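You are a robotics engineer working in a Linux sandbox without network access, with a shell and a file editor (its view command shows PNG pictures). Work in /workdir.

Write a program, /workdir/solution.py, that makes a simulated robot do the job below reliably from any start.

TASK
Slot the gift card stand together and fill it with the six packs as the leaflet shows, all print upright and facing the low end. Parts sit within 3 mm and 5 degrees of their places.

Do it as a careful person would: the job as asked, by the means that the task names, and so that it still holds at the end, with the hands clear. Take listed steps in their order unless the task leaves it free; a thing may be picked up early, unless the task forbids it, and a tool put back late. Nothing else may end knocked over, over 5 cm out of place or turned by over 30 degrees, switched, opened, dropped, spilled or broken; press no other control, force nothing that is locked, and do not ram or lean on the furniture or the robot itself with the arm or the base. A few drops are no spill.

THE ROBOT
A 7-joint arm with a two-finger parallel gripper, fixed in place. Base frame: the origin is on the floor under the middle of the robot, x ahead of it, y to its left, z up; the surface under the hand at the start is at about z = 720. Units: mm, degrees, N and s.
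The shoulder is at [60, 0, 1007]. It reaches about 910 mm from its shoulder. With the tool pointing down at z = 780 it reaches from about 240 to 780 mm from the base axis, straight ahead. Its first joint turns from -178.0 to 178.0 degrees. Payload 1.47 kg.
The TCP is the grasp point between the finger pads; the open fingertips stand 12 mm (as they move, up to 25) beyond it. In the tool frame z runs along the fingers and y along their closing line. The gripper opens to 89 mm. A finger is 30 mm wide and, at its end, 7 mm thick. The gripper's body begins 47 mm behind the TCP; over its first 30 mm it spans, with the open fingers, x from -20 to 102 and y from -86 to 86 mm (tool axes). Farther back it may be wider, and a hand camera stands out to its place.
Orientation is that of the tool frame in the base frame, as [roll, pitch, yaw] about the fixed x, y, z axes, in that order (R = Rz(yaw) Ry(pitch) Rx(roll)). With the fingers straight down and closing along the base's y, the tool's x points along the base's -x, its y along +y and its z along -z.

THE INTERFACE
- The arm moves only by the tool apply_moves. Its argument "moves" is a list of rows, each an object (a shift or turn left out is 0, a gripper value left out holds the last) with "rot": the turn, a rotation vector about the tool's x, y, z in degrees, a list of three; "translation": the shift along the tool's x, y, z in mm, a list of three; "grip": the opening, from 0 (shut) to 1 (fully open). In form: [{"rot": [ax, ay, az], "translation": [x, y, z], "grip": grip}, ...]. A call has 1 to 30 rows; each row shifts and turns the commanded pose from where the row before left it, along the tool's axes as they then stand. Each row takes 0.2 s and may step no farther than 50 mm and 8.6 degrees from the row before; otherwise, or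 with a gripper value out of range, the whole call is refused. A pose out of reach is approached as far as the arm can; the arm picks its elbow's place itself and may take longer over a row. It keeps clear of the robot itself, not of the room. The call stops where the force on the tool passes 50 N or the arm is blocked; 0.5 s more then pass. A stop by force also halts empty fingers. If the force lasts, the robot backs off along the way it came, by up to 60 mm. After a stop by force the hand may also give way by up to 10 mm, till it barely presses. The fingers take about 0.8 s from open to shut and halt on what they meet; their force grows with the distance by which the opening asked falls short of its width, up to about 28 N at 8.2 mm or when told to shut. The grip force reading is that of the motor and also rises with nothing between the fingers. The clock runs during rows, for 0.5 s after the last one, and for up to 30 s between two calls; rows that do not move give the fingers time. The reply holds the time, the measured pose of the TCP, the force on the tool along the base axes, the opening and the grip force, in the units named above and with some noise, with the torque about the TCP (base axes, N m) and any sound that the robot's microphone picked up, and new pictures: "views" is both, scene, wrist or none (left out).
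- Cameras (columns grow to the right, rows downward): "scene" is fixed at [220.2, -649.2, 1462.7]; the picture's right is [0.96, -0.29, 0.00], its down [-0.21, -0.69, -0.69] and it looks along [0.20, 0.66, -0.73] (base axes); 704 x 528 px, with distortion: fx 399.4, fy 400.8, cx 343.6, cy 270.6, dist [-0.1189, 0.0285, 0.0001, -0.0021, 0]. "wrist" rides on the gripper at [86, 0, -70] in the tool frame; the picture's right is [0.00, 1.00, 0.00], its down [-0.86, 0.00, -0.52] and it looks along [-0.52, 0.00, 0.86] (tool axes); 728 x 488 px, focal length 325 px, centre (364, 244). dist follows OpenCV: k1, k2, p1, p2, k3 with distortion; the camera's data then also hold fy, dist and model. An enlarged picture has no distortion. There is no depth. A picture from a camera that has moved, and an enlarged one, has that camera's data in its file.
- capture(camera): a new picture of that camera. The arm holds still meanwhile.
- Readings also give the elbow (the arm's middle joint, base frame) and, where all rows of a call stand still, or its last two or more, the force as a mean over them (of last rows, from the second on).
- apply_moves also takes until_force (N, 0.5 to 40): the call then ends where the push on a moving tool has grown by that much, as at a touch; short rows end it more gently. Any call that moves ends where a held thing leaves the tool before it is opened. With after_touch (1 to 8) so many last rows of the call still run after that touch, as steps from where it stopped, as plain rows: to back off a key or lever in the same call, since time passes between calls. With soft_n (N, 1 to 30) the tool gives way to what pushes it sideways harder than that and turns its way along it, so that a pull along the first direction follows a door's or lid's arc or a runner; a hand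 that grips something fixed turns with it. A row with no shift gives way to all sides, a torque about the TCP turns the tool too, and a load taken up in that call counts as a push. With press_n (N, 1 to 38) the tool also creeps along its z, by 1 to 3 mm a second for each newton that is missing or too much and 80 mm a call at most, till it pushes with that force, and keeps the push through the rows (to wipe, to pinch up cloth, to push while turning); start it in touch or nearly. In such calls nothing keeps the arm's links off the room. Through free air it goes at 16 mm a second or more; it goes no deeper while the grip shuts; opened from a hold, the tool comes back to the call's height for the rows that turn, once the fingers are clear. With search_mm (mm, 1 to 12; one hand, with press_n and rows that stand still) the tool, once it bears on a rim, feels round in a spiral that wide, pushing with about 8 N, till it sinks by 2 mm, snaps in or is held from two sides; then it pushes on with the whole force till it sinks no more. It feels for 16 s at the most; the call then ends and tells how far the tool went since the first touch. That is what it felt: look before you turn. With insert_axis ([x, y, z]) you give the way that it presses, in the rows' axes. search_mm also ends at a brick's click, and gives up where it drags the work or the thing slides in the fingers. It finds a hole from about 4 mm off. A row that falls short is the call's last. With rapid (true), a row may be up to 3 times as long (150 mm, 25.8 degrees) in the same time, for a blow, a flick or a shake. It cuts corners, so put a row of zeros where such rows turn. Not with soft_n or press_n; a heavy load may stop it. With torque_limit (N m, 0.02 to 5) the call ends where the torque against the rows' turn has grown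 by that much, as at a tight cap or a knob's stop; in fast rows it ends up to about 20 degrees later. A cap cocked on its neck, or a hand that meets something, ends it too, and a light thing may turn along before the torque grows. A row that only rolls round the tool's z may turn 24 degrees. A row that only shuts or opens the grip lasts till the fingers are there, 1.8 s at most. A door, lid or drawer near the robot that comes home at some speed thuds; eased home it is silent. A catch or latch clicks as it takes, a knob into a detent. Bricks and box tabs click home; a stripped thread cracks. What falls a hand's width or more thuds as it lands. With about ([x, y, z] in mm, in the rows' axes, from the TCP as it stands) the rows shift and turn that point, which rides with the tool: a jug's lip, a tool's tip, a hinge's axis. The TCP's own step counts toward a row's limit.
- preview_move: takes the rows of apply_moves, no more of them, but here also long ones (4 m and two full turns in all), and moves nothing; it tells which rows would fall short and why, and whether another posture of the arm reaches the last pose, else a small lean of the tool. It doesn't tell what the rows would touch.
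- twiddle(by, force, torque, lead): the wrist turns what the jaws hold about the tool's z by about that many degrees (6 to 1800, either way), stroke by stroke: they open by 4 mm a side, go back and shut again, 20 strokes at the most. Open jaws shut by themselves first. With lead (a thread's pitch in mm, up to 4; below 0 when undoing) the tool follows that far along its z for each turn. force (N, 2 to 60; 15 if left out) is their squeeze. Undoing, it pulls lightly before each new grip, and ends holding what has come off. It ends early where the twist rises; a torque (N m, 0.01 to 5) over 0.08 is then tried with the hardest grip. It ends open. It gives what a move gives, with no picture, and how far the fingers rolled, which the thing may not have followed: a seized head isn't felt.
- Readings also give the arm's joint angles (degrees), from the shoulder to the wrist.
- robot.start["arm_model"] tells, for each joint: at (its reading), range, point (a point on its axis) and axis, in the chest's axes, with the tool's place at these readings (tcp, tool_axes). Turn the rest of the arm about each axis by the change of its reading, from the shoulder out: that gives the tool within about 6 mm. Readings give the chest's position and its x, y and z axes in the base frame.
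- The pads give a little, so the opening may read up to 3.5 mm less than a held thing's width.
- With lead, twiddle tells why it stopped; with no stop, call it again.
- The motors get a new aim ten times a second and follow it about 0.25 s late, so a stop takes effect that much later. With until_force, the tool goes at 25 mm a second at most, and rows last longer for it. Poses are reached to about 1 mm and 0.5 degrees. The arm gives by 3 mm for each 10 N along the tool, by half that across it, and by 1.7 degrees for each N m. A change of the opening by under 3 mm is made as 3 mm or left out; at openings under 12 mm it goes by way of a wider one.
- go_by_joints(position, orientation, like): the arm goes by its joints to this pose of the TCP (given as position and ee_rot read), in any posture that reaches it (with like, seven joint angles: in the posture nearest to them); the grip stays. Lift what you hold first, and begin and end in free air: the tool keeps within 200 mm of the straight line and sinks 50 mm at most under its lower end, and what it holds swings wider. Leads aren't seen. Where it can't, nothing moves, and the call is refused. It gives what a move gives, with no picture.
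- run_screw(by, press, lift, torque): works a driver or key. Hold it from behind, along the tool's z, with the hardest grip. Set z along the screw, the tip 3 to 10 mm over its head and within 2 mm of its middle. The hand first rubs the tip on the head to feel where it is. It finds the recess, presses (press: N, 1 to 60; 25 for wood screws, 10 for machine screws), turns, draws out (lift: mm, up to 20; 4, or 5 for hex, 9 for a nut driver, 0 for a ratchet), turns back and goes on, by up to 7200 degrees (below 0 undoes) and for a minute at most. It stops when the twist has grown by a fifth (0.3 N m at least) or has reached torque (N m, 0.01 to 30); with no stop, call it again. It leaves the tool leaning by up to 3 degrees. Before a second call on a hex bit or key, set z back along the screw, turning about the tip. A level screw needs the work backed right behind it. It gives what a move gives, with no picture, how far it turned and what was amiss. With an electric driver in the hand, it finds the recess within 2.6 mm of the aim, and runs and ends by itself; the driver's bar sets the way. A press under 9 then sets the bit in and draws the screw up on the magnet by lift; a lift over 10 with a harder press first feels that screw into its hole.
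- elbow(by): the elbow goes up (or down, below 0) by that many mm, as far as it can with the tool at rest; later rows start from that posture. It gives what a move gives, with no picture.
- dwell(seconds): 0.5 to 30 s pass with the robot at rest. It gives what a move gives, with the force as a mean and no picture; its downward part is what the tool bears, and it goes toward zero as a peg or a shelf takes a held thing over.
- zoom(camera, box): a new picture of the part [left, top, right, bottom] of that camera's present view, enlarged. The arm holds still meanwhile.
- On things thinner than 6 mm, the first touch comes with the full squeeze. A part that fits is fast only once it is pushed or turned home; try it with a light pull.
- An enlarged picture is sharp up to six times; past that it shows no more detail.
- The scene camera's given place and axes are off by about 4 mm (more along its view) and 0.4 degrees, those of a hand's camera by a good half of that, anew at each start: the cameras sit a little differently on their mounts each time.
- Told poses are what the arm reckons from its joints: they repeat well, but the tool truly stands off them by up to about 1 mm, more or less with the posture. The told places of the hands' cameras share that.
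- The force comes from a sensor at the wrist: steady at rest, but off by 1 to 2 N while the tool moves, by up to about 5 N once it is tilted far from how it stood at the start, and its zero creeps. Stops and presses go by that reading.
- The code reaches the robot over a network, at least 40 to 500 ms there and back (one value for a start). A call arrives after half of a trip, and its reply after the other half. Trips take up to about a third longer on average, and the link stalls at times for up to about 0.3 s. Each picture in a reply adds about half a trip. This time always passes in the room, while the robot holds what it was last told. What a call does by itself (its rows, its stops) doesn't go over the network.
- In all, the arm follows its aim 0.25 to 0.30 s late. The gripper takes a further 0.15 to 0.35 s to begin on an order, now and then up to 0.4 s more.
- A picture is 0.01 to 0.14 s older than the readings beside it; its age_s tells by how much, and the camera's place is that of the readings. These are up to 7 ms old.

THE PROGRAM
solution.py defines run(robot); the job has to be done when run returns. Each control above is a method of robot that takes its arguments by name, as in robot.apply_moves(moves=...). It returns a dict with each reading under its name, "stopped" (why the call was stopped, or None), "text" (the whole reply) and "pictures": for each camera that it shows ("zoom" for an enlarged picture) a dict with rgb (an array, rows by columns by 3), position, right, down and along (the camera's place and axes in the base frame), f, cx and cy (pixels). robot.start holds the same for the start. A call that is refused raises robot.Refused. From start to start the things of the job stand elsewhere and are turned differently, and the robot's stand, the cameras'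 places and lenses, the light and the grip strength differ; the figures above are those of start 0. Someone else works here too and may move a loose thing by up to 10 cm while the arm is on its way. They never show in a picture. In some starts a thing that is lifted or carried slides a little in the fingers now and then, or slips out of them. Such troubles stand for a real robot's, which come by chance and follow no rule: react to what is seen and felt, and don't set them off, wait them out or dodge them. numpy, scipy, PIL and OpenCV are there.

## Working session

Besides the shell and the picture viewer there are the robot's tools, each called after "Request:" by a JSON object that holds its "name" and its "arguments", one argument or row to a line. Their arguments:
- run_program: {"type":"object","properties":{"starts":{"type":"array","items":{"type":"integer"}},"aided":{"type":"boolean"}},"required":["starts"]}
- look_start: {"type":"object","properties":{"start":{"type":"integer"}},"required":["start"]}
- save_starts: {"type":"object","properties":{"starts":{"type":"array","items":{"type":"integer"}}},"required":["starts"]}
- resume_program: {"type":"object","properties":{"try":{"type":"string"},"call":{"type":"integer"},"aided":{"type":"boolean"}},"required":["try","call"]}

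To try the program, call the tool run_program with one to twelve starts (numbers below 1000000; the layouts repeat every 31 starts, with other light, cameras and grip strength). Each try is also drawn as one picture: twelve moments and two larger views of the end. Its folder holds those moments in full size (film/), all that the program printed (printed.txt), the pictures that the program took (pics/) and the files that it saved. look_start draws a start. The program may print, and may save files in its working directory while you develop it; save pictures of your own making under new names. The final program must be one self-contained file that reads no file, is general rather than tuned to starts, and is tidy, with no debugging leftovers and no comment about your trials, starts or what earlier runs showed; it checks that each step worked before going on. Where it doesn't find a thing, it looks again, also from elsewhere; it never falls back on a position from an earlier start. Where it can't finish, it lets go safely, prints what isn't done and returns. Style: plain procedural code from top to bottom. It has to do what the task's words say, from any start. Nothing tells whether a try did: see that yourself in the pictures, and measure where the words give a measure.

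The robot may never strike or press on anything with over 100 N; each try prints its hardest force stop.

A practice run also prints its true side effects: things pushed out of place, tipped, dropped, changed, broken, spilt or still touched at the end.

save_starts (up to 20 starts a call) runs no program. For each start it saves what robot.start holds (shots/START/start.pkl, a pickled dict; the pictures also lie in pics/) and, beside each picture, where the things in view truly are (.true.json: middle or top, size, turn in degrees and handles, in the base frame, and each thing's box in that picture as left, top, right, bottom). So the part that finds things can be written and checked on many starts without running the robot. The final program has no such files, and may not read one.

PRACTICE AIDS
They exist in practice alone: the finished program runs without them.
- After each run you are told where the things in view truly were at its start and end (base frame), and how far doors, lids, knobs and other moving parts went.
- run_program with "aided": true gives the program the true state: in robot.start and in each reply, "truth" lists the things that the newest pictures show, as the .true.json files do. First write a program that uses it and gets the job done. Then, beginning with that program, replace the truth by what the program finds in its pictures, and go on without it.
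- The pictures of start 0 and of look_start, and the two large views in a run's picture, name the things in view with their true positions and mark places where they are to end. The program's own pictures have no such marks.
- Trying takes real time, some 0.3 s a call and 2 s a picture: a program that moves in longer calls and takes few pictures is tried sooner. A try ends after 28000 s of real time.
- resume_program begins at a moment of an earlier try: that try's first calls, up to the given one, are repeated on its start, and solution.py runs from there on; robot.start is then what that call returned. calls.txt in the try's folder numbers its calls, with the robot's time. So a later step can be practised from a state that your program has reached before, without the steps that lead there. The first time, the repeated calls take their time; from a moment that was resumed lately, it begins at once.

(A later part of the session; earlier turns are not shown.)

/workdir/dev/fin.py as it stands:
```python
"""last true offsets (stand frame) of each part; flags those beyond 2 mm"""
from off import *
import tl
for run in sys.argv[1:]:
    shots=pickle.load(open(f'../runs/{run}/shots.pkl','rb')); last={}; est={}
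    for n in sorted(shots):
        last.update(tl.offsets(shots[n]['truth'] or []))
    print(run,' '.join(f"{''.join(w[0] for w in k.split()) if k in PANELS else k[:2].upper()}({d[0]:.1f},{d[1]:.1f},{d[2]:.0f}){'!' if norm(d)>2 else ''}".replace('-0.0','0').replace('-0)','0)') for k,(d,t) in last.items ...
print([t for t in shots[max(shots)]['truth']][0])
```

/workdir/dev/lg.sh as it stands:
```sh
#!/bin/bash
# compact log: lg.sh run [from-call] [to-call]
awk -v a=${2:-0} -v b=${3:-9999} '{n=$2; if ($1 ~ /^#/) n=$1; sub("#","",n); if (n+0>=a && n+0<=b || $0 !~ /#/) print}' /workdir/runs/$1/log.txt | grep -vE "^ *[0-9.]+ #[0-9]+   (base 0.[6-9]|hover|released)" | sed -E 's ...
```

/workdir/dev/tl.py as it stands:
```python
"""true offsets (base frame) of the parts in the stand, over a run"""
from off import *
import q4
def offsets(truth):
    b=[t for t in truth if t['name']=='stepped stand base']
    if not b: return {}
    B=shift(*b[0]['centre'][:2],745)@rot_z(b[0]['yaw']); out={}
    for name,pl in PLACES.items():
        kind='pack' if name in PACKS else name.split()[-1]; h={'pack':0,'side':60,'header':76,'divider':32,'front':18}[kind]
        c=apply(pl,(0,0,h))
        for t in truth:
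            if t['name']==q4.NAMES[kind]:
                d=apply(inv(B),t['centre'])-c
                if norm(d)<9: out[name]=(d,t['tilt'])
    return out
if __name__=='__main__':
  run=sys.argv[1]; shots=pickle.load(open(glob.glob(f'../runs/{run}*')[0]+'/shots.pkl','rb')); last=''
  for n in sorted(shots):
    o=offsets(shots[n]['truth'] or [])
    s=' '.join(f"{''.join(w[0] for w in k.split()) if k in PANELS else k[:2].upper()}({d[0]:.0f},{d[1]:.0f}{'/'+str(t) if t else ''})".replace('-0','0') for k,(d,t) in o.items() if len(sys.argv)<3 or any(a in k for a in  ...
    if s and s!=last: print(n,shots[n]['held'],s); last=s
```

Request:
{"name": "run_program", "arguments": {
  "starts": [93,96,98,99,108,109,110,111],
  "aided": true
}}

```text
start 93: the program ran to its end; ended at 1851 s after 1002 calls; force stops 0; side effects: cs teal was dropped, not set down; picture: runs/035_start93/film.png
truly, at the start (base frame, mm): stepped side panel middle [470.0, -305.0, 789.0], turned -90.0 degrees; stepped side panel middle [470.0, -351.0, 789.0], turned -90.0 degrees; low front panel middle [470.0, -397.0, 747.0], turned 180.0 degrees; divider panel middle [470.0, -443.0, 761.0], turned 180.0 degrees; divider panel middle [470.0, -489.0, 761.0], turned 180.0 degrees; tall header panel middle [470.0, -535.0, 805.0], turned 180.0 degrees; gift card pack middle [659.0, -30.0, 771.0], turned 141.0 degrees; gift card pack middle [624.0, 38.0, 771.0], turned -131.0 degrees; gift card pack middle [410.0, 159.0, 771.0], turned -117.0 degrees; gift card pack middle [703.0, -162.0, 734.0], turned -134.0 degrees; gift card pack middle [390.0, 17.0, 771.0], turned 81.0 degrees; gift card pack middle [545.0, -1.0, 771.0], turned 82.0 degrees; stepped stand base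 middle [510.0, -175.0, 771.0], turned -90.0 degrees; card stand kit board middle [510.0, -175.0, 732.0], turned -90.0 degrees
truly, at the end (base frame, mm): stepped side panel middle [509.0, -102.0, 797.0], turned -90.0 degrees; stepped side panel middle [510.0, -250.0, 797.0], turned -90.0 degrees; low front panel middle [471.0, -176.0, 763.0], turned -90.0 degrees; divider panel middle [496.0, -176.0, 777.0], turned -90.0 degrees; divider panel middle [522.0, -176.0, 805.0], turned 91.0 degrees; tall header panel middle [547.0, -176.0, 877.0], turned -89.0 degrees; gift card pack middle [483.0, -135.0, 787.0], turned -90.0 degrees; gift card pack middle [482.0, -215.0, 787.0], turned -90.0 degrees; gift card pack middle [509.0, -136.0, 815.0], turned -90.0 degrees; gift card pack middle [510.0, -215.0, 815.0], turned -90.0 degrees; gift card pack middle [535.0, -137.0, 843.0], turned -90.0 degrees; gift card pack middle [535.0, -216.0, 843.0], turned -89.0 degrees; stepped stand base middle [509.0, -175.0, 771.0], turned -90.0 degrees; card stand kit board middle [510.0, -175.0, 732.0], turned -90.0 degrees
The stand is built and filled.
real 1751 {'apply_moves': 979, 'go_by_joints': 361, 'zoom': 144}

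start 96: the program ran to its end; ended at 1442 s after 751 calls; force stops 0; side effects: cs teal was dropped, not set down; picture: runs/035_start96/film.png
truly, at the start (base frame, mm): stepped side panel middle [470.0, -205.0, 789.0], turned -90.0 degrees; stepped side panel middle [470.0, -251.0, 789.0], turned -90.0 degrees; low front panel middle [470.0, -297.0, 747.0], turned -180.0 degrees; divider panel middle [470.0, -343.0, 761.0], turned -180.0 degrees; divider panel middle [470.0, -389.0, 761.0], turned 180.0 degrees; tall header panel middle [470.0, -435.0, 805.0], turned -180.0 degrees; gift card pack middle [657.0, 156.0, 771.0], turned -28.0 degrees; gift card pack middle [659.0, 18.0, 771.0], turned -109.0 degrees; gift card pack middle [392.0, 59.0, 771.0], turned 41.0 degrees; gift card pack middle [571.0, 320.0, 762.0], turned 168.0 degrees; gift card pack middle [447.0, 215.0, 771.0], turned -99.0 degrees; gift card pack middle [552.0, 82.0, 771.0], turned 104.0 degrees; stepped stand base middle [510.0, -75.0, 771.0], turned -90.0 degrees; card stand kit board middle [510.0, -75.0, 732.0], turned -90.0 degrees
truly, at the end (base frame, mm): stepped side panel middle [511.0, -2.0, 797.0], turned -90.0 degrees; stepped side panel middle [511.0, -150.0, 797.0], turned -90.0 degrees; low front panel middle [471.0, -76.0, 763.0], turned -90.0 degrees; divider panel middle [497.0, -76.0, 777.0], turned -90.0 degrees; divider panel middle [523.0, -76.0, 805.0], turned -90.0 degrees; tall header panel middle [548.0, -76.0, 877.0], turned -90.0 degrees; gift card pack middle [483.0, -35.0, 787.0], turned -90.0 degrees; gift card pack middle [484.0, -114.0, 787.0], turned -90.0 degrees; gift card pack middle [509.0, -35.0, 815.0], turned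 -90.0 degrees; gift card pack middle [510.0, -114.0, 815.0], turned -90.0 degrees; gift card pack middle [536.0, -36.0, 844.0], turned -90.0 degrees; gift card pack middle [536.0, -114.0, 844.0], turned -90.0 degrees; stepped stand base middle [510.0, -75.0, 771.0], turned -90.0 degrees; card stand kit board middle [510.0, -75.0, 732.0], turned -90.0 degrees
truly, parts that move: embossing roller carrier plate slides from 0 (shut) to 250 (open) mm: 0 at the start, 0 to 0 on the way, 0 at the end
The stand is built and filled.
real 1228 {'apply_moves': 651, 'go_by_joints': 271, 'zoom': 126}

start 98: the program ran to its end; ended at 1312 s after 757 calls; force stops 0; side effects: none; picture: runs/035_start98/film.png
truly, at the start (base frame, mm): stepped side panel middle [470.0, -155.0, 789.0], turned -90.0 degrees; stepped side panel middle [470.0, -201.0, 789.0], turned -90.0 degrees; low front panel middle [470.0, -247.0, 747.0], turned 180.0 degrees; divider panel middle [470.0, -293.0, 761.0], turned 180.0 degrees; divider panel middle [470.0, -339.0, 761.0], turned 180.0 degrees; tall header panel middle [470.0, -385.0, 805.0], turned 180.0 degrees; gift card pack middle [616.0, 47.0, 771.0], turned -27.0 degrees; gift card pack middle [598.0, 266.0, 771.0], turned -174.0 degrees; gift card pack middle [398.0, 187.0, 771.0], turned -146.0 degrees; gift card pack middle [678.0, 171.0, 762.0], turned 79.0 degrees; gift card pack middle [405.0, 298.0, 771.0], turned -148.0 degrees; gift card pack middle [576.0, 153.0, 771.0], turned -40.0 degrees; stepped stand base middle [510.0, -25.0, 771.0], turned -90.0 degrees; card stand kit board middle [510.0, -25.0, 732.0], turned -90.0 degrees
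truly, at the end (base frame, mm): stepped side panel middle [509.0, 49.0, 797.0], turned -90.0 degrees; stepped side panel middle [509.0, -99.0, 797.0], turned -90.0 degrees; low front panel middle [470.0, -25.0, 763.0], turned -90.0 degrees; divider panel middle [496.0, -25.0, 777.0], turned -90.0 degrees; divider panel middle [522.0, -25.0, 805.0], turned -90.0 degrees; tall header panel middle [548.0, -24.0, 877.0], turned -90.0 degrees; gift card pack middle [483.0, 15.0, 787.0], turned -90.0 degrees; gift card pack middle [484.0, -65.0, 787.0], turned -90.0 degrees; gift card pack middle [509.0, 15.0, 815.0], turned -90.0 degrees; gift card pack middle [511.0, -64.0, 815.0], turned -90.0 degrees; gift card pack middle [536.0, 14.0, 843.0], turned -90.0 degrees; gift card pack middle [535.0, -64.0, 843.0], turned -90.0 degrees; stepped stand base middle [510.0, -25.0, 771.0], turned -90.0 degrees; card stand kit board middle [510.0, -25.0, 732.0], turned -90.0 degrees
The stand is built and filled.
real 1182 {'apply_moves': 692, 'go_by_joints': 225, 'zoom': 106}

start 99: the program ran to its end; ended at 2179 s after 1089 calls; force stops 0; side effects: none; picture: runs/035_start99/film.png
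truly, at the start (base frame, mm): stepped side panel middle [619.0, 187.0, 789.0], turned -45.0 degrees; stepped side panel middle [651.0, 155.0, 789.0], turned -45.0 degrees; low front panel middle [684.0, 122.0, 747.0], turned -135.0 degrees; divider panel middle [716.0, 90.0, 761.0], turned -135.0 degrees; divider panel middle [749.0, 57.0, 761.0], turned -135.0 degrees; tall header panel middle [781.0, 25.0, 805.0], turned -135.0 degrees; gift card pack middle [516.0, 622.0, 734.0], turned -172.0 degrees; gift card pack middle [448.0, 434.0, 771.0], turned 165.0 degrees; gift card pack middle [223.0, 446.0, 771.0], turned -69.0 degrees; gift card pack middle [552.0, 469.0, 771.0], turned 52.0 degrees; gift card pack middle [409.0, 375.0, 771.0], turned -65.0 degrees; gift card pack middle [241.0, 596.0, 729.0], turned 58.0 degrees; stepped stand base middle [555.0, 307.0, 771.0], turned -45.0 degrees; card stand kit board middle [555.0, 307.0, 732.0], turned -45.0 degrees
truly, at the end (base frame, mm): stepped side panel middle [504.0, 358.0, 797.0], turned -45.0 degrees; stepped side panel middle [608.0, 253.0, 797.0], turned -45.0 degrees; low front panel middle [528.0, 279.0, 763.0], turned -45.0 degrees; divider panel middle [546.0, 297.0, 777.0], turned -45.0 degrees; divider panel middle [566.0, 315.0, 805.0], turned 135.0 degrees; tall header panel middle [584.0, 333.0, 877.0], turned -45.0 degrees; gift card pack middle [508.0, 317.0, 787.0], turned -45.0 degrees; gift card pack middle [566.0, 261.0, 787.0], turned -45.0 degrees; gift card pack middle [526.0, 336.0, 815.0], turned -45.0 degrees; gift card pack middle [583.0, 278.0, 815.0], turned -45.0 degrees; gift card pack middle [545.0, 353.0, 843.0], turned -45.0 degrees; gift card pack middle [602.0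, 298.0, 843.0], turned -45.0 degrees; stepped stand base middle [555.0, 307.0, 771.0], turned -45.0 degrees; card stand kit board middle [555.0, 307.0, 732.0], turned -45.0 degrees
The stand is built and filled.
real 1925 {'apply_moves': 1068, 'go_by_joints': 435, 'zoom': 178}

start 108: the program ran to its end; ended at 1794 s after 837 calls; force stops 0; side effects: cs orange was dropped, not set down; picture: runs/035_start108/film.png
truly, at the start (base frame, mm): stepped side panel middle [470.0, -305.0, 789.0], turned -90.0 degrees; stepped side panel middle [470.0, -351.0, 789.0], turned -90.0 degrees; low front panel middle [470.0, -397.0, 747.0], turned -180.0 degrees; divider panel middle [470.0, -443.0, 761.0], turned 180.0 degrees; divider panel middle [470.0, -489.0, 761.0], turned 180.0 degrees; tall header panel middle [470.0, -535.0, 805.0], turned 180.0 degrees; gift card pack middle [636.0, -100.0, 771.0], turned 65.0 degrees; gift card pack middle [658.0, -159.0, 771.0], turned 177.0 degrees; gift card pack middle [459.0, 109.0, 771.0], turned 7.0 degrees; gift card pack middle [708.0, 50.0, 729.0], turned -144.0 degrees; gift card pack middle [419.0, -178.0, 771.0], turned -102.0 degrees; gift card pack middle [535.0, 191.0, 771.0], turned -18.0 degrees; stepped stand base middle [510.0, -175.0, 771.0], turned -90.0 degrees; card stand kit board middle [510.0, -175.0, 732.0], turned -90.0 degrees
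truly, at the end (base frame, mm): stepped side panel middle [510.0, -102.0, 797.0], turned -90.0 degrees; stepped side panel middle [510.0, -250.0, 797.0], turned -90.0 degrees; low front panel middle [471.0, -176.0, 763.0], turned -90.0 degrees; divider panel middle [497.0, -176.0, 777.0], turned -90.0 degrees; divider panel middle [522.0, -176.0, 805.0], turned 90.0 degrees; tall header panel middle [548.0, -176.0, 877.0], turned -90.0 degrees; gift card pack middle [484.0, -136.0, 787.0], turned -90.0 degrees; gift card pack middle [484.0, -216.0, 787.0], turned -90.0 degrees; gift card pack middle [510.0, -135.0, 815.0], turned -90.0 degrees; gift card pack middle [510.0, -215.0, 815.0], turned -90.0 degrees; gift card pack middle [535.0, -135.0, 843.0], turned -90.0 degrees; gift card pack middle [535.0, -215.0, 843.0], turned -90.0 degrees; stepped stand base middle [510.0, -175.0, 771.0], turned -90.0 degrees; card stand kit board middle [510.0, -175.0, 732.0], turned -90.0 degrees
The stand is built and filled.
real 1497 {'apply_moves': 826, 'go_by_joints': 321, 'zoom': 167}

start 109: the program ran to its end; ended at 1946 s after 969 calls; force stops 0; side effects: cs purple was dropped, not set down; cs orange was dropped, not set down; picture: runs/035_start109/film.png
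truly, at the start (base frame, mm): stepped side panel middle [470.0, -205.0, 789.0], turned -90.0 degrees; stepped side panel middle [470.0, -251.0, 789.0], turned -90.0 degrees; low front panel middle [470.0, -297.0, 747.0], turned -180.0 degrees; divider panel middle [470.0, -343.0, 761.0], turned -180.0 degrees; divider panel middle [470.0, -389.0, 761.0], turned -180.0 degrees; tall header panel middle [470.0, -435.0, 805.0], turned -180.0 degrees; gift card pack middle [547.0, 115.0, 771.0], turned -4.0 degrees; gift card pack middle [634.0, 83.0, 771.0], turned 118.0 degrees; gift card pack middle [463.0, 320.0, 762.0], turned 4.0 degrees; gift card pack middle [710.0, 168.0, 729.0], turned 44.0 degrees; gift card pack middle [418.0, 202.0, 771.0], turned -174.0 degrees; gift card pack middle [656.0, -93.0, 771.0], turned -101.0 degrees; stepped stand base middle [510.0, -75.0, 771.0], turned -90.0 degrees; card stand kit board middle [510.0, -75.0, 732.0], turned -90.0 degrees
truly, at the end (base frame, mm): stepped side panel middle [510.0, 0.0, 797.0], turned -90.0 degrees; stepped side panel middle [510.0, -148.0, 797.0], turned -90.0 degrees; low front panel middle [471.0, -74.0, 763.0], turned -90.0 degrees; divider panel middle [496.0, -74.0, 777.0], turned -90.0 degrees; divider panel middle [523.0, -74.0, 805.0], turned -90.0 degrees; tall header panel middle [548.0, -74.0, 877.0], turned -90.0 degrees; gift card pack middle [485.0, -34.0, 787.0], turned -90.0 degrees; gift card pack middle [483.0, -115.0, 787.0], turned -90.0 degrees; gift card pack middle [508.0, -34.0, 815.0], turned -90.0 degrees; gift card pack middle [509.0, -114.0, 815.0], turned -90.0 degrees; gift card pack middle [537.0, -33.0, 843.0], turned -91.0 degrees; gift card pack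 middle [534.0, -115.0, 843.0], turned -91.0 degrees; stepped stand base middle [510.0, -75.0, 771.0], turned -90.0 degrees; card stand kit board middle [510.0, -75.0, 732.0], turned -90.0 degrees
The stand is built and filled.
real 1780 {'apply_moves': 1050, 'go_by_joints': 340, 'zoom': 150}

start 110: the program ran to its end; ended at 1570 s after 864 calls; force stops 0; side effects: none; picture: runs/035_start110/film.png
truly, at the start (base frame, mm): stepped side panel middle [513.0, 223.0, 789.0], turned -45.0 degrees; stepped side panel middle [545.0, 190.0, 789.0], turned -45.0 degrees; low front panel middle [578.0, 158.0, 747.0], turned -135.0 degrees; divider panel middle [610.0, 125.0, 761.0], turned -135.0 degrees; divider panel middle [643.0, 92.0, 761.0], turned -135.0 degrees; tall header panel middle [675.0, 60.0, 805.0], turned -135.0 degrees; gift card pack middle [413.0, 614.0, 762.0], turned 145.0 degrees; gift card pack middle [555.0, 467.0, 762.0], turned 132.0 degrees; gift card pack middle [143.0, 626.0, 733.0], turned 166.0 degrees; gift card pack middle [205.0, 656.0, 767.0], turned 126.0 degrees; gift card pack middle [183.0, 494.0, 771.0], turned -12.0 degrees; gift card pack middle [405.0, 503.0, 771.0], turned 153.0 degrees
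truly, at the end (base frame, mm): stepped side panel middle [396.0, 396.0, 797.0], turned -45.0 degrees; stepped side panel middle [501.0, 292.0, 797.0], turned -45.0 degrees; low front panel middle [420.0, 316.0, 763.0], turned -45.0 degrees; divider panel middle [439.0, 334.0, 777.0], turned -45.0 degrees; divider panel middle [457.0, 353.0, 805.0], turned -45.0 degrees; tall header panel middle [475.0, 372.0, 877.0], turned -45.0 degrees; gift card pack middle [401.0, 352.0, 787.0], turned -45.0 degrees; gift card pack middle [459.0, 296.0, 787.0], turned -45.0 degrees; gift card pack middle [420.0, 371.0, 815.0], turned -45.0 degrees; gift card pack middle [478.0, 315.0, 815.0], turned -45.0 degrees; gift card pack middle [439.0, 389.0, 843.0], turned -45.0 degrees; gift card pack middle [496.0, 332.0, 843.0], turned -45.0 degrees; stepped stand base middle [449.0, 343.0, 771.0], turned -45.0 degrees; card stand kit board middle [449.0, 343.0, 732.0], turned -45.0 degrees
The stand is built and filled.
real 1401 {'apply_moves': 807, 'go_by_joints': 290, 'zoom': 114}

start 111: the program ran to its end; ended at 1366 s after 708 calls; force stops 0; side effects: none; picture: runs/035_start111/film.png
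truly, at the start (base frame, mm): stepped side panel middle [513.0, 223.0, 789.0], turned -45.0 degrees; stepped side panel middle [545.0, 190.0, 789.0], turned -45.0 degrees; low front panel middle [578.0, 158.0, 747.0], turned -135.0 degrees; divider panel middle [610.0, 125.0, 761.0], turned -135.0 degrees; divider panel middle [643.0, 92.0, 761.0], turned -135.0 degrees; tall header panel middle [675.0, 60.0, 805.0], turned -135.0 degrees; gift card pack middle [429.0, 518.0, 771.0], turned 64.0 degrees; gift card pack middle [353.0, 481.0, 771.0], turned -126.0 degrees; gift card pack middle [269.0, 386.0, 771.0], turned -57.0 degrees; gift card pack middle [231.0, 725.0, 729.0], turned 84.0 degrees; gift card pack middle [335.0, 266.0, 771.0], turned 37.0 degrees; gift card pack middle [412.0, 674.0, 729.0], turned -64.0 degrees; stepped stand base middle [449.0, 343.0, 771.0], turned -45.0 degrees; card stand kit board middle [449.0, 343.0, 732.0], turned -45.0 degrees
truly, at the end (base frame, mm): stepped side panel middle [397.0, 396.0, 797.0], turned -45.0 degrees; stepped side panel middle [501.0, 291.0, 797.0], turned -45.0 degrees; low front panel middle [422.0, 316.0, 763.0], turned -45.0 degrees; divider panel middle [440.0, 334.0, 777.0], turned -45.0 degrees; divider panel middle [458.0, 352.0, 805.0], turned -45.0 degrees; tall header panel middle [478.0, 372.0, 877.0], turned -45.0 degrees; gift card pack middle [401.0, 353.0, 787.0], turned -45.0 degrees; gift card pack middle [460.0, 296.0, 787.0], turned -45.0 degrees; gift card pack middle [421.0, 370.0, 815.0], turned -45.0 degrees; gift card pack middle [477.0, 314.0, 815.0], turned -45.0 degrees; gift card pack middle [440.0, 389.0, 843.0], turned -45.0 degrees; gift card pack middle [495.0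, 333.0, 843.0], turned -45.0 degrees; stepped stand base middle [449.0, 343.0, 771.0], turned -45.0 degrees; card stand kit board middle [449.0, 343.0, 732.0], turned -45.0 degrees
truly, parts that move: embossing roller carrier plate slides from 0 (shut) to 250 (open) mm: 0 at the start, 0 to 0 on the way, 0 at the end
The stand is built and filled.
real 1201 {'apply_moves': 673, 'go_by_joints': 236, 'zoom': 118}
```

```bash
cd /workdir; for r in runs/035_*; do echo "== $r"; grep -E "TEST DROP|heard|LOST|REGRIP|FORK|MOVED|PICK FAILED|None|blocked" $r/log.txt | cut -c1-110 | head -20; done
```

```text
== runs/035_start108
 617.7 #306   LOST orange F[1.3, 0.6, 0.2] T[-0.08, 0.18, 0.03] w49.2 STOP
 708.9 #347 TEST DROP [-283 -48 218]
       #348 apply_moves: heard: thud
 712.5 #349   LOST orange F[1.6, 0.5, 0.1] T[-0.05, 0.25, 0.03] w51.3 STOP
 772.8 #380 PART orange None
 817.1 #396 PART orange None
 840.2 #406 TEST DROP [-180 22 92]
 843.9 #408   LOST orange F[1.6, 0.4, 0.0] T[-0.02, 0.19, 0.0] w11.3 STOP
 902.6 #439 PART orange None
 939.1 #450 TEST DROP [-181 20 110]
       #451 apply_moves: heard: thud
 942.8 #452   LOST orange F[1.9, 0.5, -0.1] T[-0.06, 0.29, 0.02] w11.3 STOP
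1002.9 #483 PART orange None
1037.5 #495 TEST DROP [-273 78 302]
       #496 apply_moves: heard: thud
1041.1 #497   LOST orange F[2.1, 0.9, -0.3] T[-0.05, 0.25, 0.23] w11.3 STOP
1100.6 #529 PART orange None
1133.7 #540 TEST DROP [-213 55 158]
       #541 apply_moves: heard: thud
1137.3 #542   LOST orange F[1.9, 0.6, -0.5] T[-0.08, 0.3, 0.0] w50.8 STOP
== runs/035_start109
 464.4 #256 TEST DROP [-41 9 279]
       #257 apply_moves: heard: thud
 467.8 #258   LOST purple F[0.9, 0.1, 0.3] T[-0.03, 0.11, 0.05] w51.3 STOP
 521.5 #288 PART purple None
 565.5 #302 TEST DROP [201 -120 11]
 573.4 #306 PART purple None
 603.9 #322 TEST DROP [260 -120 65]
 752.0 #406 PART teal None
 823.6 #440 TEST DROP [40 26 171]
 831.9 #444   LOST teal F[0.6, 0.2, 1.7] T[-0.09, 0.1, 0.04] w51.3 STOP
 891.4 #475 PART teal None
 891.4 #475 ASIDE teal None None
 935.5 #489 TEST DROP [-42 -11 258]
       #490 apply_moves: heard: thud
 938.8 #491   LOST orange F[0.5, 0.2, 0.8] T[-0.02, 0.1, 0.03] w51.3 STOP
1022.6 #528   PICK FAILED e[0.0, 0.0, -0.5] r[-0.1, 0.2, -0.2] F[0.3, 0.5, 0.5] T[-0.02, 0.06, 0.02] w60.8 
1104.6 #566   PICK FAILED e[0.1, 0.1, 1.3] r[-0.0, 0.1, 0.1] F[-0.1, 0.6, 1.2] T[-0.05, 0.03, 0.02] w60.5 
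1187.5 #604   PICK FAILED e[-0.6, -0.3, -0.2] r[-0.3, -0.1, 0.1] F[0.1, 0.6, 0.9] T[-0.07, 0.02, 0.03] w60.8 
1269.9 #642   PICK FAILED e[-0.2, 0.1, -0.1] r[-0.0, -0.2, 0.4] F[-0.1, 0.7, 0.8] T[-0.07, 0.02, 0.02] w60.8 
1323.4 #673 PART orange None
== runs/035_start110
 486.0 #287 TEST DROP [40 9 278]
       #288 apply_moves: heard: thud
 489.1 #289   LOST teal F[0.3, -0.3, 0.1] T[0.04, 0.04, 0.0] w51.1 STOP
 537.2 #319 PART teal None
 584.5 #339 PART teal None
 629.9 #363 PART teal None
 673.0 #383 PART teal None
 695.7 #396 TEST DROP [232 -209 89]
 698.8 #398   LOST teal F[0.1, 0.4, 0.3] T[-0.06, 0.03, -0.02] w11.1 STOP
 748.9 #429 PART teal None
 775.6 #443 TEST DROP [220 -121 81]
 842.9 #484 PART teal None
 908.7 #517 TEST DROP [39 12 192]
       #518 apply_moves: heard: thud
 911.8 #519   LOST teal F[0.3, 0.1, 0.1] T[-0.04, 0.03, 0.02] w51.1 STOP
 959.7 #549 PART teal None
 986.3 #558 TEST DROP [54 -164 62]
 989.5 #560   LOST teal F[0.2, 0.6, -0.1] T[-0.11, 0.02, -0.01] w50.7 STOP
1039.7 #591 PART teal None
1125.2 #633 PART orange None
== runs/035_start111
 110.2 #53 TEST DROP [-301 -86 101]
 113.4 #55   LOST green F[0.4, -0.5, -0.6] T[0.06, 0.07, 0.0] w50.9 STOP
 587.1 #321 PART teal None
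 619.7 #334 TEST DROP [209 -92 278]
       #335 apply_moves: heard: thud
 624.3 #336   LOST teal F[-0.3, -0.3, -0.0] T[0.04, -0.04, 0.01] w51.3 STOP
 669.1 #365 PART teal None
 816.4 #434 PART green None
 892.1 #471 TEST DROP [39 -7 144]
 899.5 #475   LOST green F[-0.8, -3.1, -0.1] T[0.07, -0.11, 0.04] w51.3 STOP
 955.2 #506 PART green None
 980.0 #515 TEST DROP [32 5 219]
       #516 apply_moves: heard: thud
 983.3 #517   LOST green F[-1.0, -0.7, -0.5] T[0.15, -0.13, -0.03] w51.3 STOP
1032.3 #547 PART green None
1063.2 #557 TEST DROP [136 -51 280]
       #558 apply_moves: heard: thud
1067.4 #559   LOST green F[-1.0, -0.9, -0.6] T[0.15, -0.13, -0.05] w51.3 STOP
1116.3 #589 PART green None
1206.8 #634 PART red None
== runs/035_start93
       #281 apply_moves: heard: thud | stopped in row 13: the held thing left the tool; the commanded pose is 
 457.4 #281   LOST teal F[-0.3, 0.3, -0.4] T[-0.09, -0.02, 0.03] w48.5 STOP
 501.8 #313 PART teal None
 540.9 #329 PART teal None
 567.0 #342 TEST DROP [-180 20 72]
 636.1 #382 PART teal None
 679.4 #398 PART teal None
 701.5 #409 TEST DROP [-183 21 253]
       #410 apply_moves: heard: thud
 704.6 #411   LOST teal F[0.2, 0.3, 0.1] T[-0.05, 0.0, 0.0] w51.1 STOP
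 755.3 #441 PART teal None
 792.8 #456 TEST DROP [-180 21 43]
 810.2 #466 PART teal None
 838.6 #476   LOST teal F[0.3, 0.1, 1.6] T[0.07, -0.06, 0.04] w8.9 STOP
 885.8 #508 PART teal None
 918.1 #519 TEST DROP [-239 61 255]
       #520 apply_moves: heard: thud, thud
 921.2 #521   LOST teal F[-0.1, -0.5, 1.1] T[0.09, -0.13, -0.01] w11.3 STOP
 966.1 #552 PART teal None
1015.0 #569 PART teal None
== runs/035_start96
 527.4 #294 TEST DROP [-156 41 310]
       #295 apply_moves: heard: thud
 530.5 #296   LOST teal F[-0.2, 0.9, 0.3] T[-0.12, -0.04, 0.0] w51.3 STOP
 612.7 #340 TEST DROP [-32 45 324]
       #341 apply_moves: heard: thud
 616.0 #342   LOST teal F[-0.3, 0.6, 0.4] T[-0.13, -0.06, 0.0] w51.3 STOP
 671.5 #372 PART teal None
 707.0 #383 TEST DROP [91 139 280]
       #384 apply_moves: heard: thud
 710.4 #385   LOST teal F[-0.5, 0.2, 0.5] T[-0.05, -0.08, 0.0] w11.3 STOP
 761.9 #415 PART teal None
 790.3 #426 TEST DROP [238 -45 216]
       #427 apply_moves: heard: thud
 793.8 #428   LOST teal F[-0.5, 0.1, 0.7] T[-0.02, -0.08, -0.01] w11.3 STOP
 843.3 #457 PART teal None
 882.2 #474 PART teal None
 909.2 #489 TEST DROP [259 -120 73]
 983.4 #531 PART teal None
1423.3 #745 PART teal None
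1423.3 #745 ASIDE teal None None
== runs/035_start98
 491.9 #303 TEST DROP [-132 -2 313]
       #304 apply_moves: heard: thud
 494.8 #305   LOST purple F[0.2, 0.1, -0.1] T[-0.01, 0.04, 0.01] w51.2 STOP
 535.5 #335 PART purple None
 558.3 #344 TEST DROP [-125 -71 249]
       #345 apply_moves: heard: thud
 561.1 #346   LOST purple F[0.4, 0.4, -0.3] T[-0.06, 0.08, -0.0] w51.2 STOP
 605.6 #376 PART purple None
 636.3 #389 TEST DROP [-340 -100 31]
 641.4 #392   LOST purple F[0.5, 0.4, 0.0] T[-0.07, 0.06, -0.03] w51.5 STOP
 694.1 #424 PART purple None
 726.5 #439 PART purple None
 742.7 #449 TEST DROP [-339 -101 102]
       #450 apply_moves: heard: thud
 745.7 #451   LOST purple F[0.7, -0.2, 0.2] T[0.03, 0.1, 0.03] w51.2 STOP
 796.5 #484 PART purple None
 840.5 #501 PART purple None
 905.5 #535 TEST DROP [-41 16 238]
       #536 apply_moves: heard: thud
 908.5 #537   LOST purple F[-0.0, 0.1, -0.2] T[-0.01, 0.02, -0.0] w51.2 STOP
== runs/035_start99
 471.5 #260   LOST front F[-0.0, 0.8, -0.4] T[-0.04, 0.01, -0.02] w0.0 STOP
 638.4 #350 PART teal None
 638.4 #350 ASIDE teal None None
 681.2 #363 TEST DROP [180 -120 233]
       #364 apply_moves: heard: thud
 684.8 #365   LOST teal F[-0.9, 2.1, -0.4] T[-0.19, -0.14, -0.22] w51.2 STOP
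 737.0 #395 PART teal None
 767.4 #406 TEST DROP [181 -120 59]
 771.0 #408   LOST teal F[-0.7, 1.2, -0.5] T[-0.18, -0.11, -0.05] w51.2 STOP
 942.0 #491 PART green None
 965.5 #502 TEST DROP [-116 111 142]
       #503 apply_moves: heard: thud
 969.0 #504   LOST green F[-0.3, 0.6, -1.4] T[-0.1, -0.06, -0.0] w11.2 STOP
1021.5 #534 PART green None
1091.7 #561 TEST DROP [-280 -83 318]
       #562 apply_moves: heard: thud
1095.3 #563   LOST green F[-0.5, 0.6, -1.6] T[-0.04, -0.06, -0.03] w51.2 STOP
1141.6 #593 PART green None
1169.8 #605 TEST DROP [-340 -120 89]
1173.0 #607   LOST green F[-0.3, 0.6, -1.6] T[-0.11, -0.05, -0.0] w51.2 STOP
```

```bash
cd /workdir; for r in runs/035_*; do echo "== $r corner probes: $(grep -c '  corner' $r/log.txt) side-above: $(grep -A8 '  end e' $r/log.txt | grep above | awk '{print $NF}' | tr '\n' ' ') pack-above: $(grep -E 'above' $r/log.txt | awk '{print $NF}' | tail -7 | tr '\n' ' ')"; echo "   set down z: $(grep 'set down' $r/log.txt | sed -E 's/.*e\[[^,]*, [^,]*, ([^]]*)\].*/\1/' | tr '\n' ' ')"; done; cd dev; python3 fin.py $(cd ../runs; ls -d 035_*) 2>&1 | cut -c1-220
```

```text
== runs/035_start108 corner probes: 2 side-above: 1.57 1.79  pack-above: 1.64 0.26 -0.18 -0.08 -0.03 0.78 -0.22 
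   set down z: -0.5 0.8 -1.2 
== runs/035_start109 corner probes: 2 side-above: 0.26 0.57  pack-above: 0.86 0.76 1.05 1.12 -0.27 0.78 0.64 
   set down z: 2.3 22.9 22.8 23.0 23.0 22.8 22.7 22.7 15.3 15.2 14.7 14.8 14.8 14.0 14.4 0.8 0.1 1.0 -1.2 -0.2 -0.1 -0.9 -0.3 0.4 0.7 
== runs/035_start110 corner probes: 2 side-above: 1.46 0.49  pack-above: 2.29 0.16 0.29 -0.12 -0.13 0.46 0.86 
   set down z: -0.1 0.2 -0.5 -0.9 -0.4 0.4 -0.6 -1.1 -1.0 -0.8 -1.4 -0.4 
== runs/035_start111 corner probes: 4 side-above: 0.81 0.57  pack-above: 0.80 0.04 0.75 0.93 0.01 0.42 0.59 
   set down z: -0.4 0.1 -0.9 -1.1 
== runs/035_start93 corner probes: 2 side-above: 1.67 0.85  pack-above: 0.76 0.99 0.05 -0.36 -0.47 0.16 0.42 
   set down z: -0.4 3.3 -1.0 -0.8 -0.6 0.7 0.3 -0.7 -0.4 0.6 -1.0 
== runs/035_start96 corner probes: 2 side-above: 0.97 0.60  pack-above: 1.32 1.34 0.86 0.08 0.49 0.52 0.37 
   set down z: -0.8 -0.6 -1.3 
== runs/035_start98 corner probes: 3 side-above: 0.45 0.84 0.43  pack-above: 0.28 0.77 0.74 0.48 0.76 1.25 0.40 
   set down z: 13.5 -0.8 -0.1 0.3 -0.7 -0.8 
== runs/035_start99 corner probes: 2 side-above: 0.66 0.51  pack-above: 1.47 0.28 0.16 0.81 0.28 0.15 2.78 
   set down z: 5.5 -0.6 -0.9 0.6 0.4 0.1 -0.6 -0.3 -0.8 0.1 
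035_start108 ls(1.0,0.0,0) rs(1.0,0.0,0) h(1.0,-1.0,0) bd(1.0,-1.0,0) fd(1.0,0.0,0) f(1.0,0.0,0) PU(0.0,-1.0,0) TE(0.0,-1.0,0) OR(0.0,0.0,0) GR(0.0,0.0,0) RE(1.0,0.0,0) BL(1.0,0.0,0)
035_start109 ls(-1.0,0.0,0) rs(-1.0,0.0,0) h(-1.0,-1.0,0) bd(-1.0,0.0,0) fd(-1.0,-1.0,0) f(-1.0,0.0,0) PU(-2.0,1.0,0)! TE(0.0,-2.0,0)! OR(-1.0,-2.0,0)! GR(-1.0,-1.0,0) RE(-1.0,1.0,0) BL(0.0,-1.0,0)
035_start110 ls(-1.0,0.0,0) rs(-1.2,0.7,0) h(-2.1,-0.1,0)! bd(-1.4,-0.3,0) fd(-0.7,-0.4,0) f(-1.4,-0.6,0) PU(0.4,-0.5,0) TE(1.0,-0.5,0) OR(-0.3,-0.7,0) GR(0.3,0.7,0) RE(-0.3,-1.6,0) BL(0.3,-0.2,0)
035_start111 ls(-0.2,0.7,0) rs(-0.5,0.0,0) h(0.0,2.0,0)! bd(0.0,-0.3,0) fd(0,0.3,0) f(0,0.8,0) PU(1.1,0.2,0) TE(-0.4,-0.5,0) OR(1.1,-0.7,0) GR(0.3,-0.7,0) RE(-1.0,-0.9,0) BL(1.0,0.5,0)
035_start93 ls(1.0,0.0,0) rs(1.0,1.0,0) h(1.0,-1.0,0) bd(1.0,0.0,0) fd(1.0,0.0,0) f(1.0,1.0,0) PU(2.0,0.0,0)! TE(1.0,0.0,0) OR(1.0,0.0,0) GR(0.0,1.0,0) RE(0.0,0.0,0) BL(0.0,-1.0,0)
035_start96 ls(1.0,1.0,0) rs(1.0,1.0,0) h(1.0,-1.0,0) bd(1.0,0.0,0) fd(1.0,0.0,0) f(1.0,0.0,0) PU(1.0,0.0,0) TE(-1.0,0.0,0) OR(0.0,-1.0,0) GR(-1.0,0.0,0) RE(0.0,-1.0,0) BL(-1.0,0.0,0)
035_start98 ls(0.0,-1.0,0) rs(0.0,-1.0,0) h(-1.0,-1.0,0) bd(0.0,-1.0,0) fd(0.0,-1.0,0) f(0,-1.0,0) PU(1.0,0.0,0) TE(-1.0,-1.0,0) OR(0.0,-1.0,0) GR(-1.0,1.0,0) RE(0.0,-1.0,0) BL(0.0,0.0,0)
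035_start99 ls(1.9,0.0,0) rs(1.7,-0.7,0) h(2.1,-0.1,0)! bd(2.1,0.4,0)! fd(0.7,-0.4,0) f(0.7,0.1,0) PU(0.4,-0.5,0) TE(-0.4,0.9,0) OR(-1.0,0.0,0) GR(0.3,-0.7,0) RE(-0.3,-0.2,0) BL(0.3,1.3,0)
{'name': 'stepped side panel', 'centre': [504.0, 358.0, 797.0], 'size': [4.0, 104.0, 120.0], 'yaw': -45.0, 'tilt': 1, 'foot_top_z': [737.0, 857.0]}
```

```bash
cd /workdir; W=140 dev/lg.sh 035_start109 286 345 | grep -v -E "NO ROUTE|touch|released|  base" | head -50; echo ...; W=140 dev/lg.sh 035_start109 489 700 | grep -v -E "NO ROUTE|touch|released|  base|print" | head -40
```

```text
 521.5 #288 found purple 0.77 [-160.9,19.7,19] [6.5,-106.8,-105.2]
 521.5 #288 found red 0.69 [-234.6,39,22.1] [84,81.9,56.6]
 521.5 #288 print purple [nan nan 0.42 0.98] 3 True
 521.5 #288 print green [nan nan 0 0] 0 False
 521.5 #288 print red [nan nan 0.27 1] 3 True
 521.5 #288 print blue [nan nan 0 0] 0 False
 521.5 #288 PART purple None
 521.5 #288 ASIDE purple w58 z[0,0.97,0.26] cam[0,0.3,-1] plumb21 [200,-120,9] [-29.6,110.4,-110.4]
 537.7 #292 standoff 0.91 [-0.1,-0.3,1.3] [-0.3,0.1,0.1]
 537.7 #292 print purple [1 0.41 nan nan] 0 True
 545.8 #295 gripped 58.90 27.90
 558.3 #300 hold 0.51 [0.9,0.5,0.8] [0.6,0.8,-1.6]
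 558.3 #300 hold 0.47 [1.4,0.4,2.1] [0,0.5,-0.3]
 558.3 #300 hold 0.46 [1.4,0.4,2.1] [0,0.6,-0.3]
 558.3 #300 hold 0.47 [1.5,0.4,1.9] [0.1,0.6,-0.1]
 565.5 #302 TEST DROP [201 -120 11]
 569.0 #304 set down e[1,-0.2,2.3] r[0,0,0.1] F[0.3,0.4,0.3] T[-0.05,0.07,0] w58.1 STOP
 573.4 #306 PART purple None
 573.4 #306 ASIDE purple w58 z[0,0.87,-0.5] cam[0,-0.5,-0.9] plumb30 [260,-120,42.5] [0,0,0]
 582.6 #312 standoff 0.93 [-1.8,1.8,-0.5] [-0.9,0.4,0.1]
 582.6 #312 print purple [1 0.38 nan nan] 0 True
 590.8 #315 gripped 58.10 21.60
 601.9 #321 hold 0.83 [-1,-0.7,0.3] [0.3,-0.2,0]
 603.9 #322 TEST DROP [260 -120 65]
 608.8 #325 set down e[0.3,-0.5,22.9] r[-0.4,-0.1,-0.1] F[0.5,0.5,2.2] T[-0.24,0.02,0.08] w58.1 STOP
 613.3 #328 set down e[-0.2,1,22.8] r[0.3,0,-0.1] F[0.6,0.8,2] T[-0.27,0.04,0.09] w58.1 STOP
 617.8 #331 set down e[-0.1,-0.7,23] r[-0.1,0.3,-0.1] F[0.5,0.1,1.6] T[-0.22,0.05,0.09] w58.1 STOP
 622.5 #334 set down e[0.1,1.2,23] r[-0.1,-0.3,0.3] F[0.6,0.2,2.1] T[-0.22,0.12,0.11] w58.1 STOP
 627.0 #337 set down e[0.3,-1.9,22.8] r[-0.1,0.3,-0.2] F[0.7,0,2] T[-0.21,0.05,0.11] w58.1 STOP
 631.5 #340 set down e[-0.3,1.8,22.7] r[-0.1,-0.2,0.2] F[0.8,0.3,1.5] T[-0.18,0.11,0.12] w58.1 STOP
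 636.0 #343 set down e[-0.1,-2.1,22.7] r[0.2,0.1,-0.2] F[0.9,0.3,1.2] T[-0.18,0.07,0.14] w58.1 STOP
...
 935.5 #489 TEST DROP [-42 -11 258]
 #490 apply_moves: heard: thud
 938.8 #491 LOST orange F[0.5,0.2,0.8] T[-0.02,0.1,0.03] w51.3 STOP
 995.4 #521 found orange 0.48 [-41,-9.1,122.5] [0.1,-0.1,13]
 995.4 #521 PART orange w58 z[0,0.21,-0.98] cam[0,-1,-0.2] plumb12
1014.8 #525 standoff 0.60 [-1.1,5.5,-3.2] [2.2,0.9,-0.1]
1022.6 #528 gripped 60.80 23.40
1022.6 #528 PICK FAILED e[0,0,-0.5] r[-0.1,0.2,-0.2] F[0.3,0.5,0.5] T[-0.02,0.06,0.02] w60.8 
1077.9 #559 found orange 0.47 [-41.2,-8.1,120.8] [0.3,-0.1,14.5]
1077.9 #559 PART orange w58 z[0,0.21,-0.98] cam[0,-1,-0.2] plumb12
1096.8 #563 standoff 0.60 [-1.3,3.2,-1.9] [0.8,0.3,-1.8]
1104.6 #566 gripped 60.50 25.00
1104.6 #566 PICK FAILED e[0.1,0.1,1.3] r[0,0.1,0.1] F[-0.1,0.6,1.2] T[-0.05,0.03,0.02] w60.5 
1161.0 #597 found orange 0.45 [-42,-7.8,120.8] [0.5,0.1,16.5]
1161.0 #597 PART orange w58 z[0,0.21,-0.98] cam[0,-1,-0.2] plumb12
1179.8 #601 standoff 0.55 [-0.6,2.1,-0.4] [-0.4,0,0]
1187.5 #604 gripped 60.80 22.90
1187.5 #604 PICK FAILED e[-0.6,-0.3,-0.2] r[-0.3,-0.1,0.1] F[0.1,0.6,0.9] T[-0.07,0.02,0.03] w60.8 
1243.8 #635 found orange 0.46 [-41.4,-8.9,121.1] [0.3,0,14.3]
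1243.8 #635 PART orange w58 z[0,0.21,-0.98] cam[0,-1,-0.2] plumb12
1262.3 #639 standoff 0.58 [-1,4,-2.5] [-0.6,0.1,0]
1269.9 #642 gripped 60.80 24.90
1269.9 #642 PICK FAILED e[-0.2,0.1,-0.1] r[0,-0.2,0.4] F[-0.1,0.7,0.8] T[-0.07,0.02,0.02] w60.8 
1323.4 #673 base 0.51 [-0.1,0,-0.2] [0,0,0]
1323.4 #673 found orange 0.62 [-32.8,-75.2,30.6] [117.6,1.4,0.6]
1323.4 #673 PART orange None
1323.4 #673 ASIDE orange w58 z[0,-0.97,0.26] cam[0,0.3,1] plumb13 [260,-120,9] [80.9,46.7,46.7]
1343.5 #677 standoff 0.82 [1,6.9,1.3] [4.6,-0.5,-0.3]
1343.5 #677 PART orange None
1343.5 #677 ASIDE orange w58 z[0,-0.87,-0.5] cam[0,0.5,-0.9] plumb2 [260,-120,42.5] [0,0,90]
1348.2 #680 standoff 0.91 [0.2,-3.9,0.7] [-5,-0.1,-0.5]
1356.4 #683 gripped 58.30 22.00
1371.3 #690 hold 0.93 [-0.7,-0.4,0.7] [-0.8,0.3,-0.2]
1377.2 #692 set down e[0.8,-0.5,1] r[-0.4,0.1,0.1] F[0.3,0.9,3.3] T[-0.03,0.47,-0.1] w58.3 STOP
1381.7 #694 PART orange w58 z[0,0.21,-0.98] cam[0,-1,-0.2] plumb12
```

```bash
cd /workdir; W=140 dev/lg.sh 035_start99 245 352 | grep -v -E "NO ROUTE|touch|released|  base|print|placed" | head -30; grep -h "PART front w\|PART front divider\|PART back div" runs/029_*/log.txt runs/035_*/log.txt | awk '{print $4,$5,$NF}' | sed 's/ w4//' | sort | uniq -c
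```

```text
 451.0 #250 PART front w4 z[-0.74,0,-0.67] cam[-0.7,0,0.7] plumb48
 462.0 #256 standoff 0.88 [-0.2,0.5,0.1] [-0.3,0,0.2]
 469.3 #259 gripped 3.80 21.50
 #260 apply_moves: stopped in row 8: the held thing left the tool; the commanded pose is now the measured one
 471.5 #260 LOST front F[0,0.8,-0.4] T[-0.04,0.01,-0.02] w0.0 STOP
 522.8 #291 found front [0.67,0.67,0.38,0.28,0.45,0.46] [222.1,-40.7,-0.2] [0.1,-0.4,-90.2]
 522.8 #291 PART front w4 z[-0.74,0,-0.67] cam[-0.7,0,0.7] plumb48
 538.6 #297 standoff 0.87 [-0.3,0.5,0.1] [-0.3,0,0.1]
 546.0 #300 gripped 3.80 21.70
 556.9 #308 droop [60,60] [0 0.53 0.45] [0.58 -0.05] 0.00
 556.9 #308 drooped [0.58 -0.05]
 561.5 #312 droop [60,60] [0 -4.63 -7.34] [-1.27 -2.53] 0.00
 561.5 #312 drooped [-1.27 -2.53]
 571.2 #315 down 0 e[0,-0.3,0.7] r[0,0.2,0] F[2.6,-2.3,-1.6] T[0.22,0.69,-0.27] w3.8 
 571.2 #318 droop [60,60] [0 0.65 0.74] [0.49 0.12] 0.00
 571.2 #318 drooped [0.49 0.12]
 571.2 #318 above 1.47
 585.9 #326 PART purple w58 z[0,0.21,-0.98] cam[0,-1,-0.2] plumb12
 591.8 #330 standoff 0.87 [0.4,1.4,-1] [0.1,0,-1]
 600.0 #333 gripped 57.90 23.30
 615.2 #338 hold 0.77 [-0.5,1.6,-0.2] [-0.8,0.2,-0.1]
 618.1 #340 hold 0.81 [0.1,-0.1,0.2] [-0.1,-0.1,-0.1]
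 627.6 #343 down 0 e[0.4,-0.8,0.2] r[0,0.2,0] F[-0.1,0.9,-1.3] T[-0.12,-0.01,-0.01] w57.9 
 627.6 #344 hold 0.86 [0,-0.7,0] [0.1,-0.1,0]
 627.6 #344 above 0.28
 638.4 #350 PART teal None
 638.4 #350 ASIDE teal None None
 638.4 #350 ASIDE teal w58 z[0,0.71,0.71] cam[0,-0.7,0.7] plumb42 [180,-120,9] [-80.9,46.7,-46.7]
      1 back divider plumb56
     19 back divider plumb64
      3 front divider plumb40
      4 front divider plumb56
     13 front divider plumb64
      1 front plumb30
      5 front plumb48
     16 front plumb64
```

```bash
cd /workdir; ls; wc -l src/*; cat dev/mk.sh
```

```text
__pycache__
dev
pics
runs
shots
solution.py
src
src_020
src_022
src_024
src_026
src_027
src_029
start0
   97 src/a_geom.py
  105 src/b_parts.py
  266 src/c_arm.py
  208 src/d_vision.py
  174 src/e_colour.py
  168 src/f_survey.py
  234 src/g_track.py
  180 src/h_plan.py
  288 src/i_move.py
   79 src/j_run.py
   49 src/x_collect.py
   50 src/z_trace.py
 1898 total
#!/bin/bash
cd /workdir; python3 dev/build.py solution.py src/[a-w]_*.py src/z_trace.py $@ && python3 -m py_compile solution.py && (python3 -m pyflakes solution.py 2>/dev/null | head); wc -l solution.py
```

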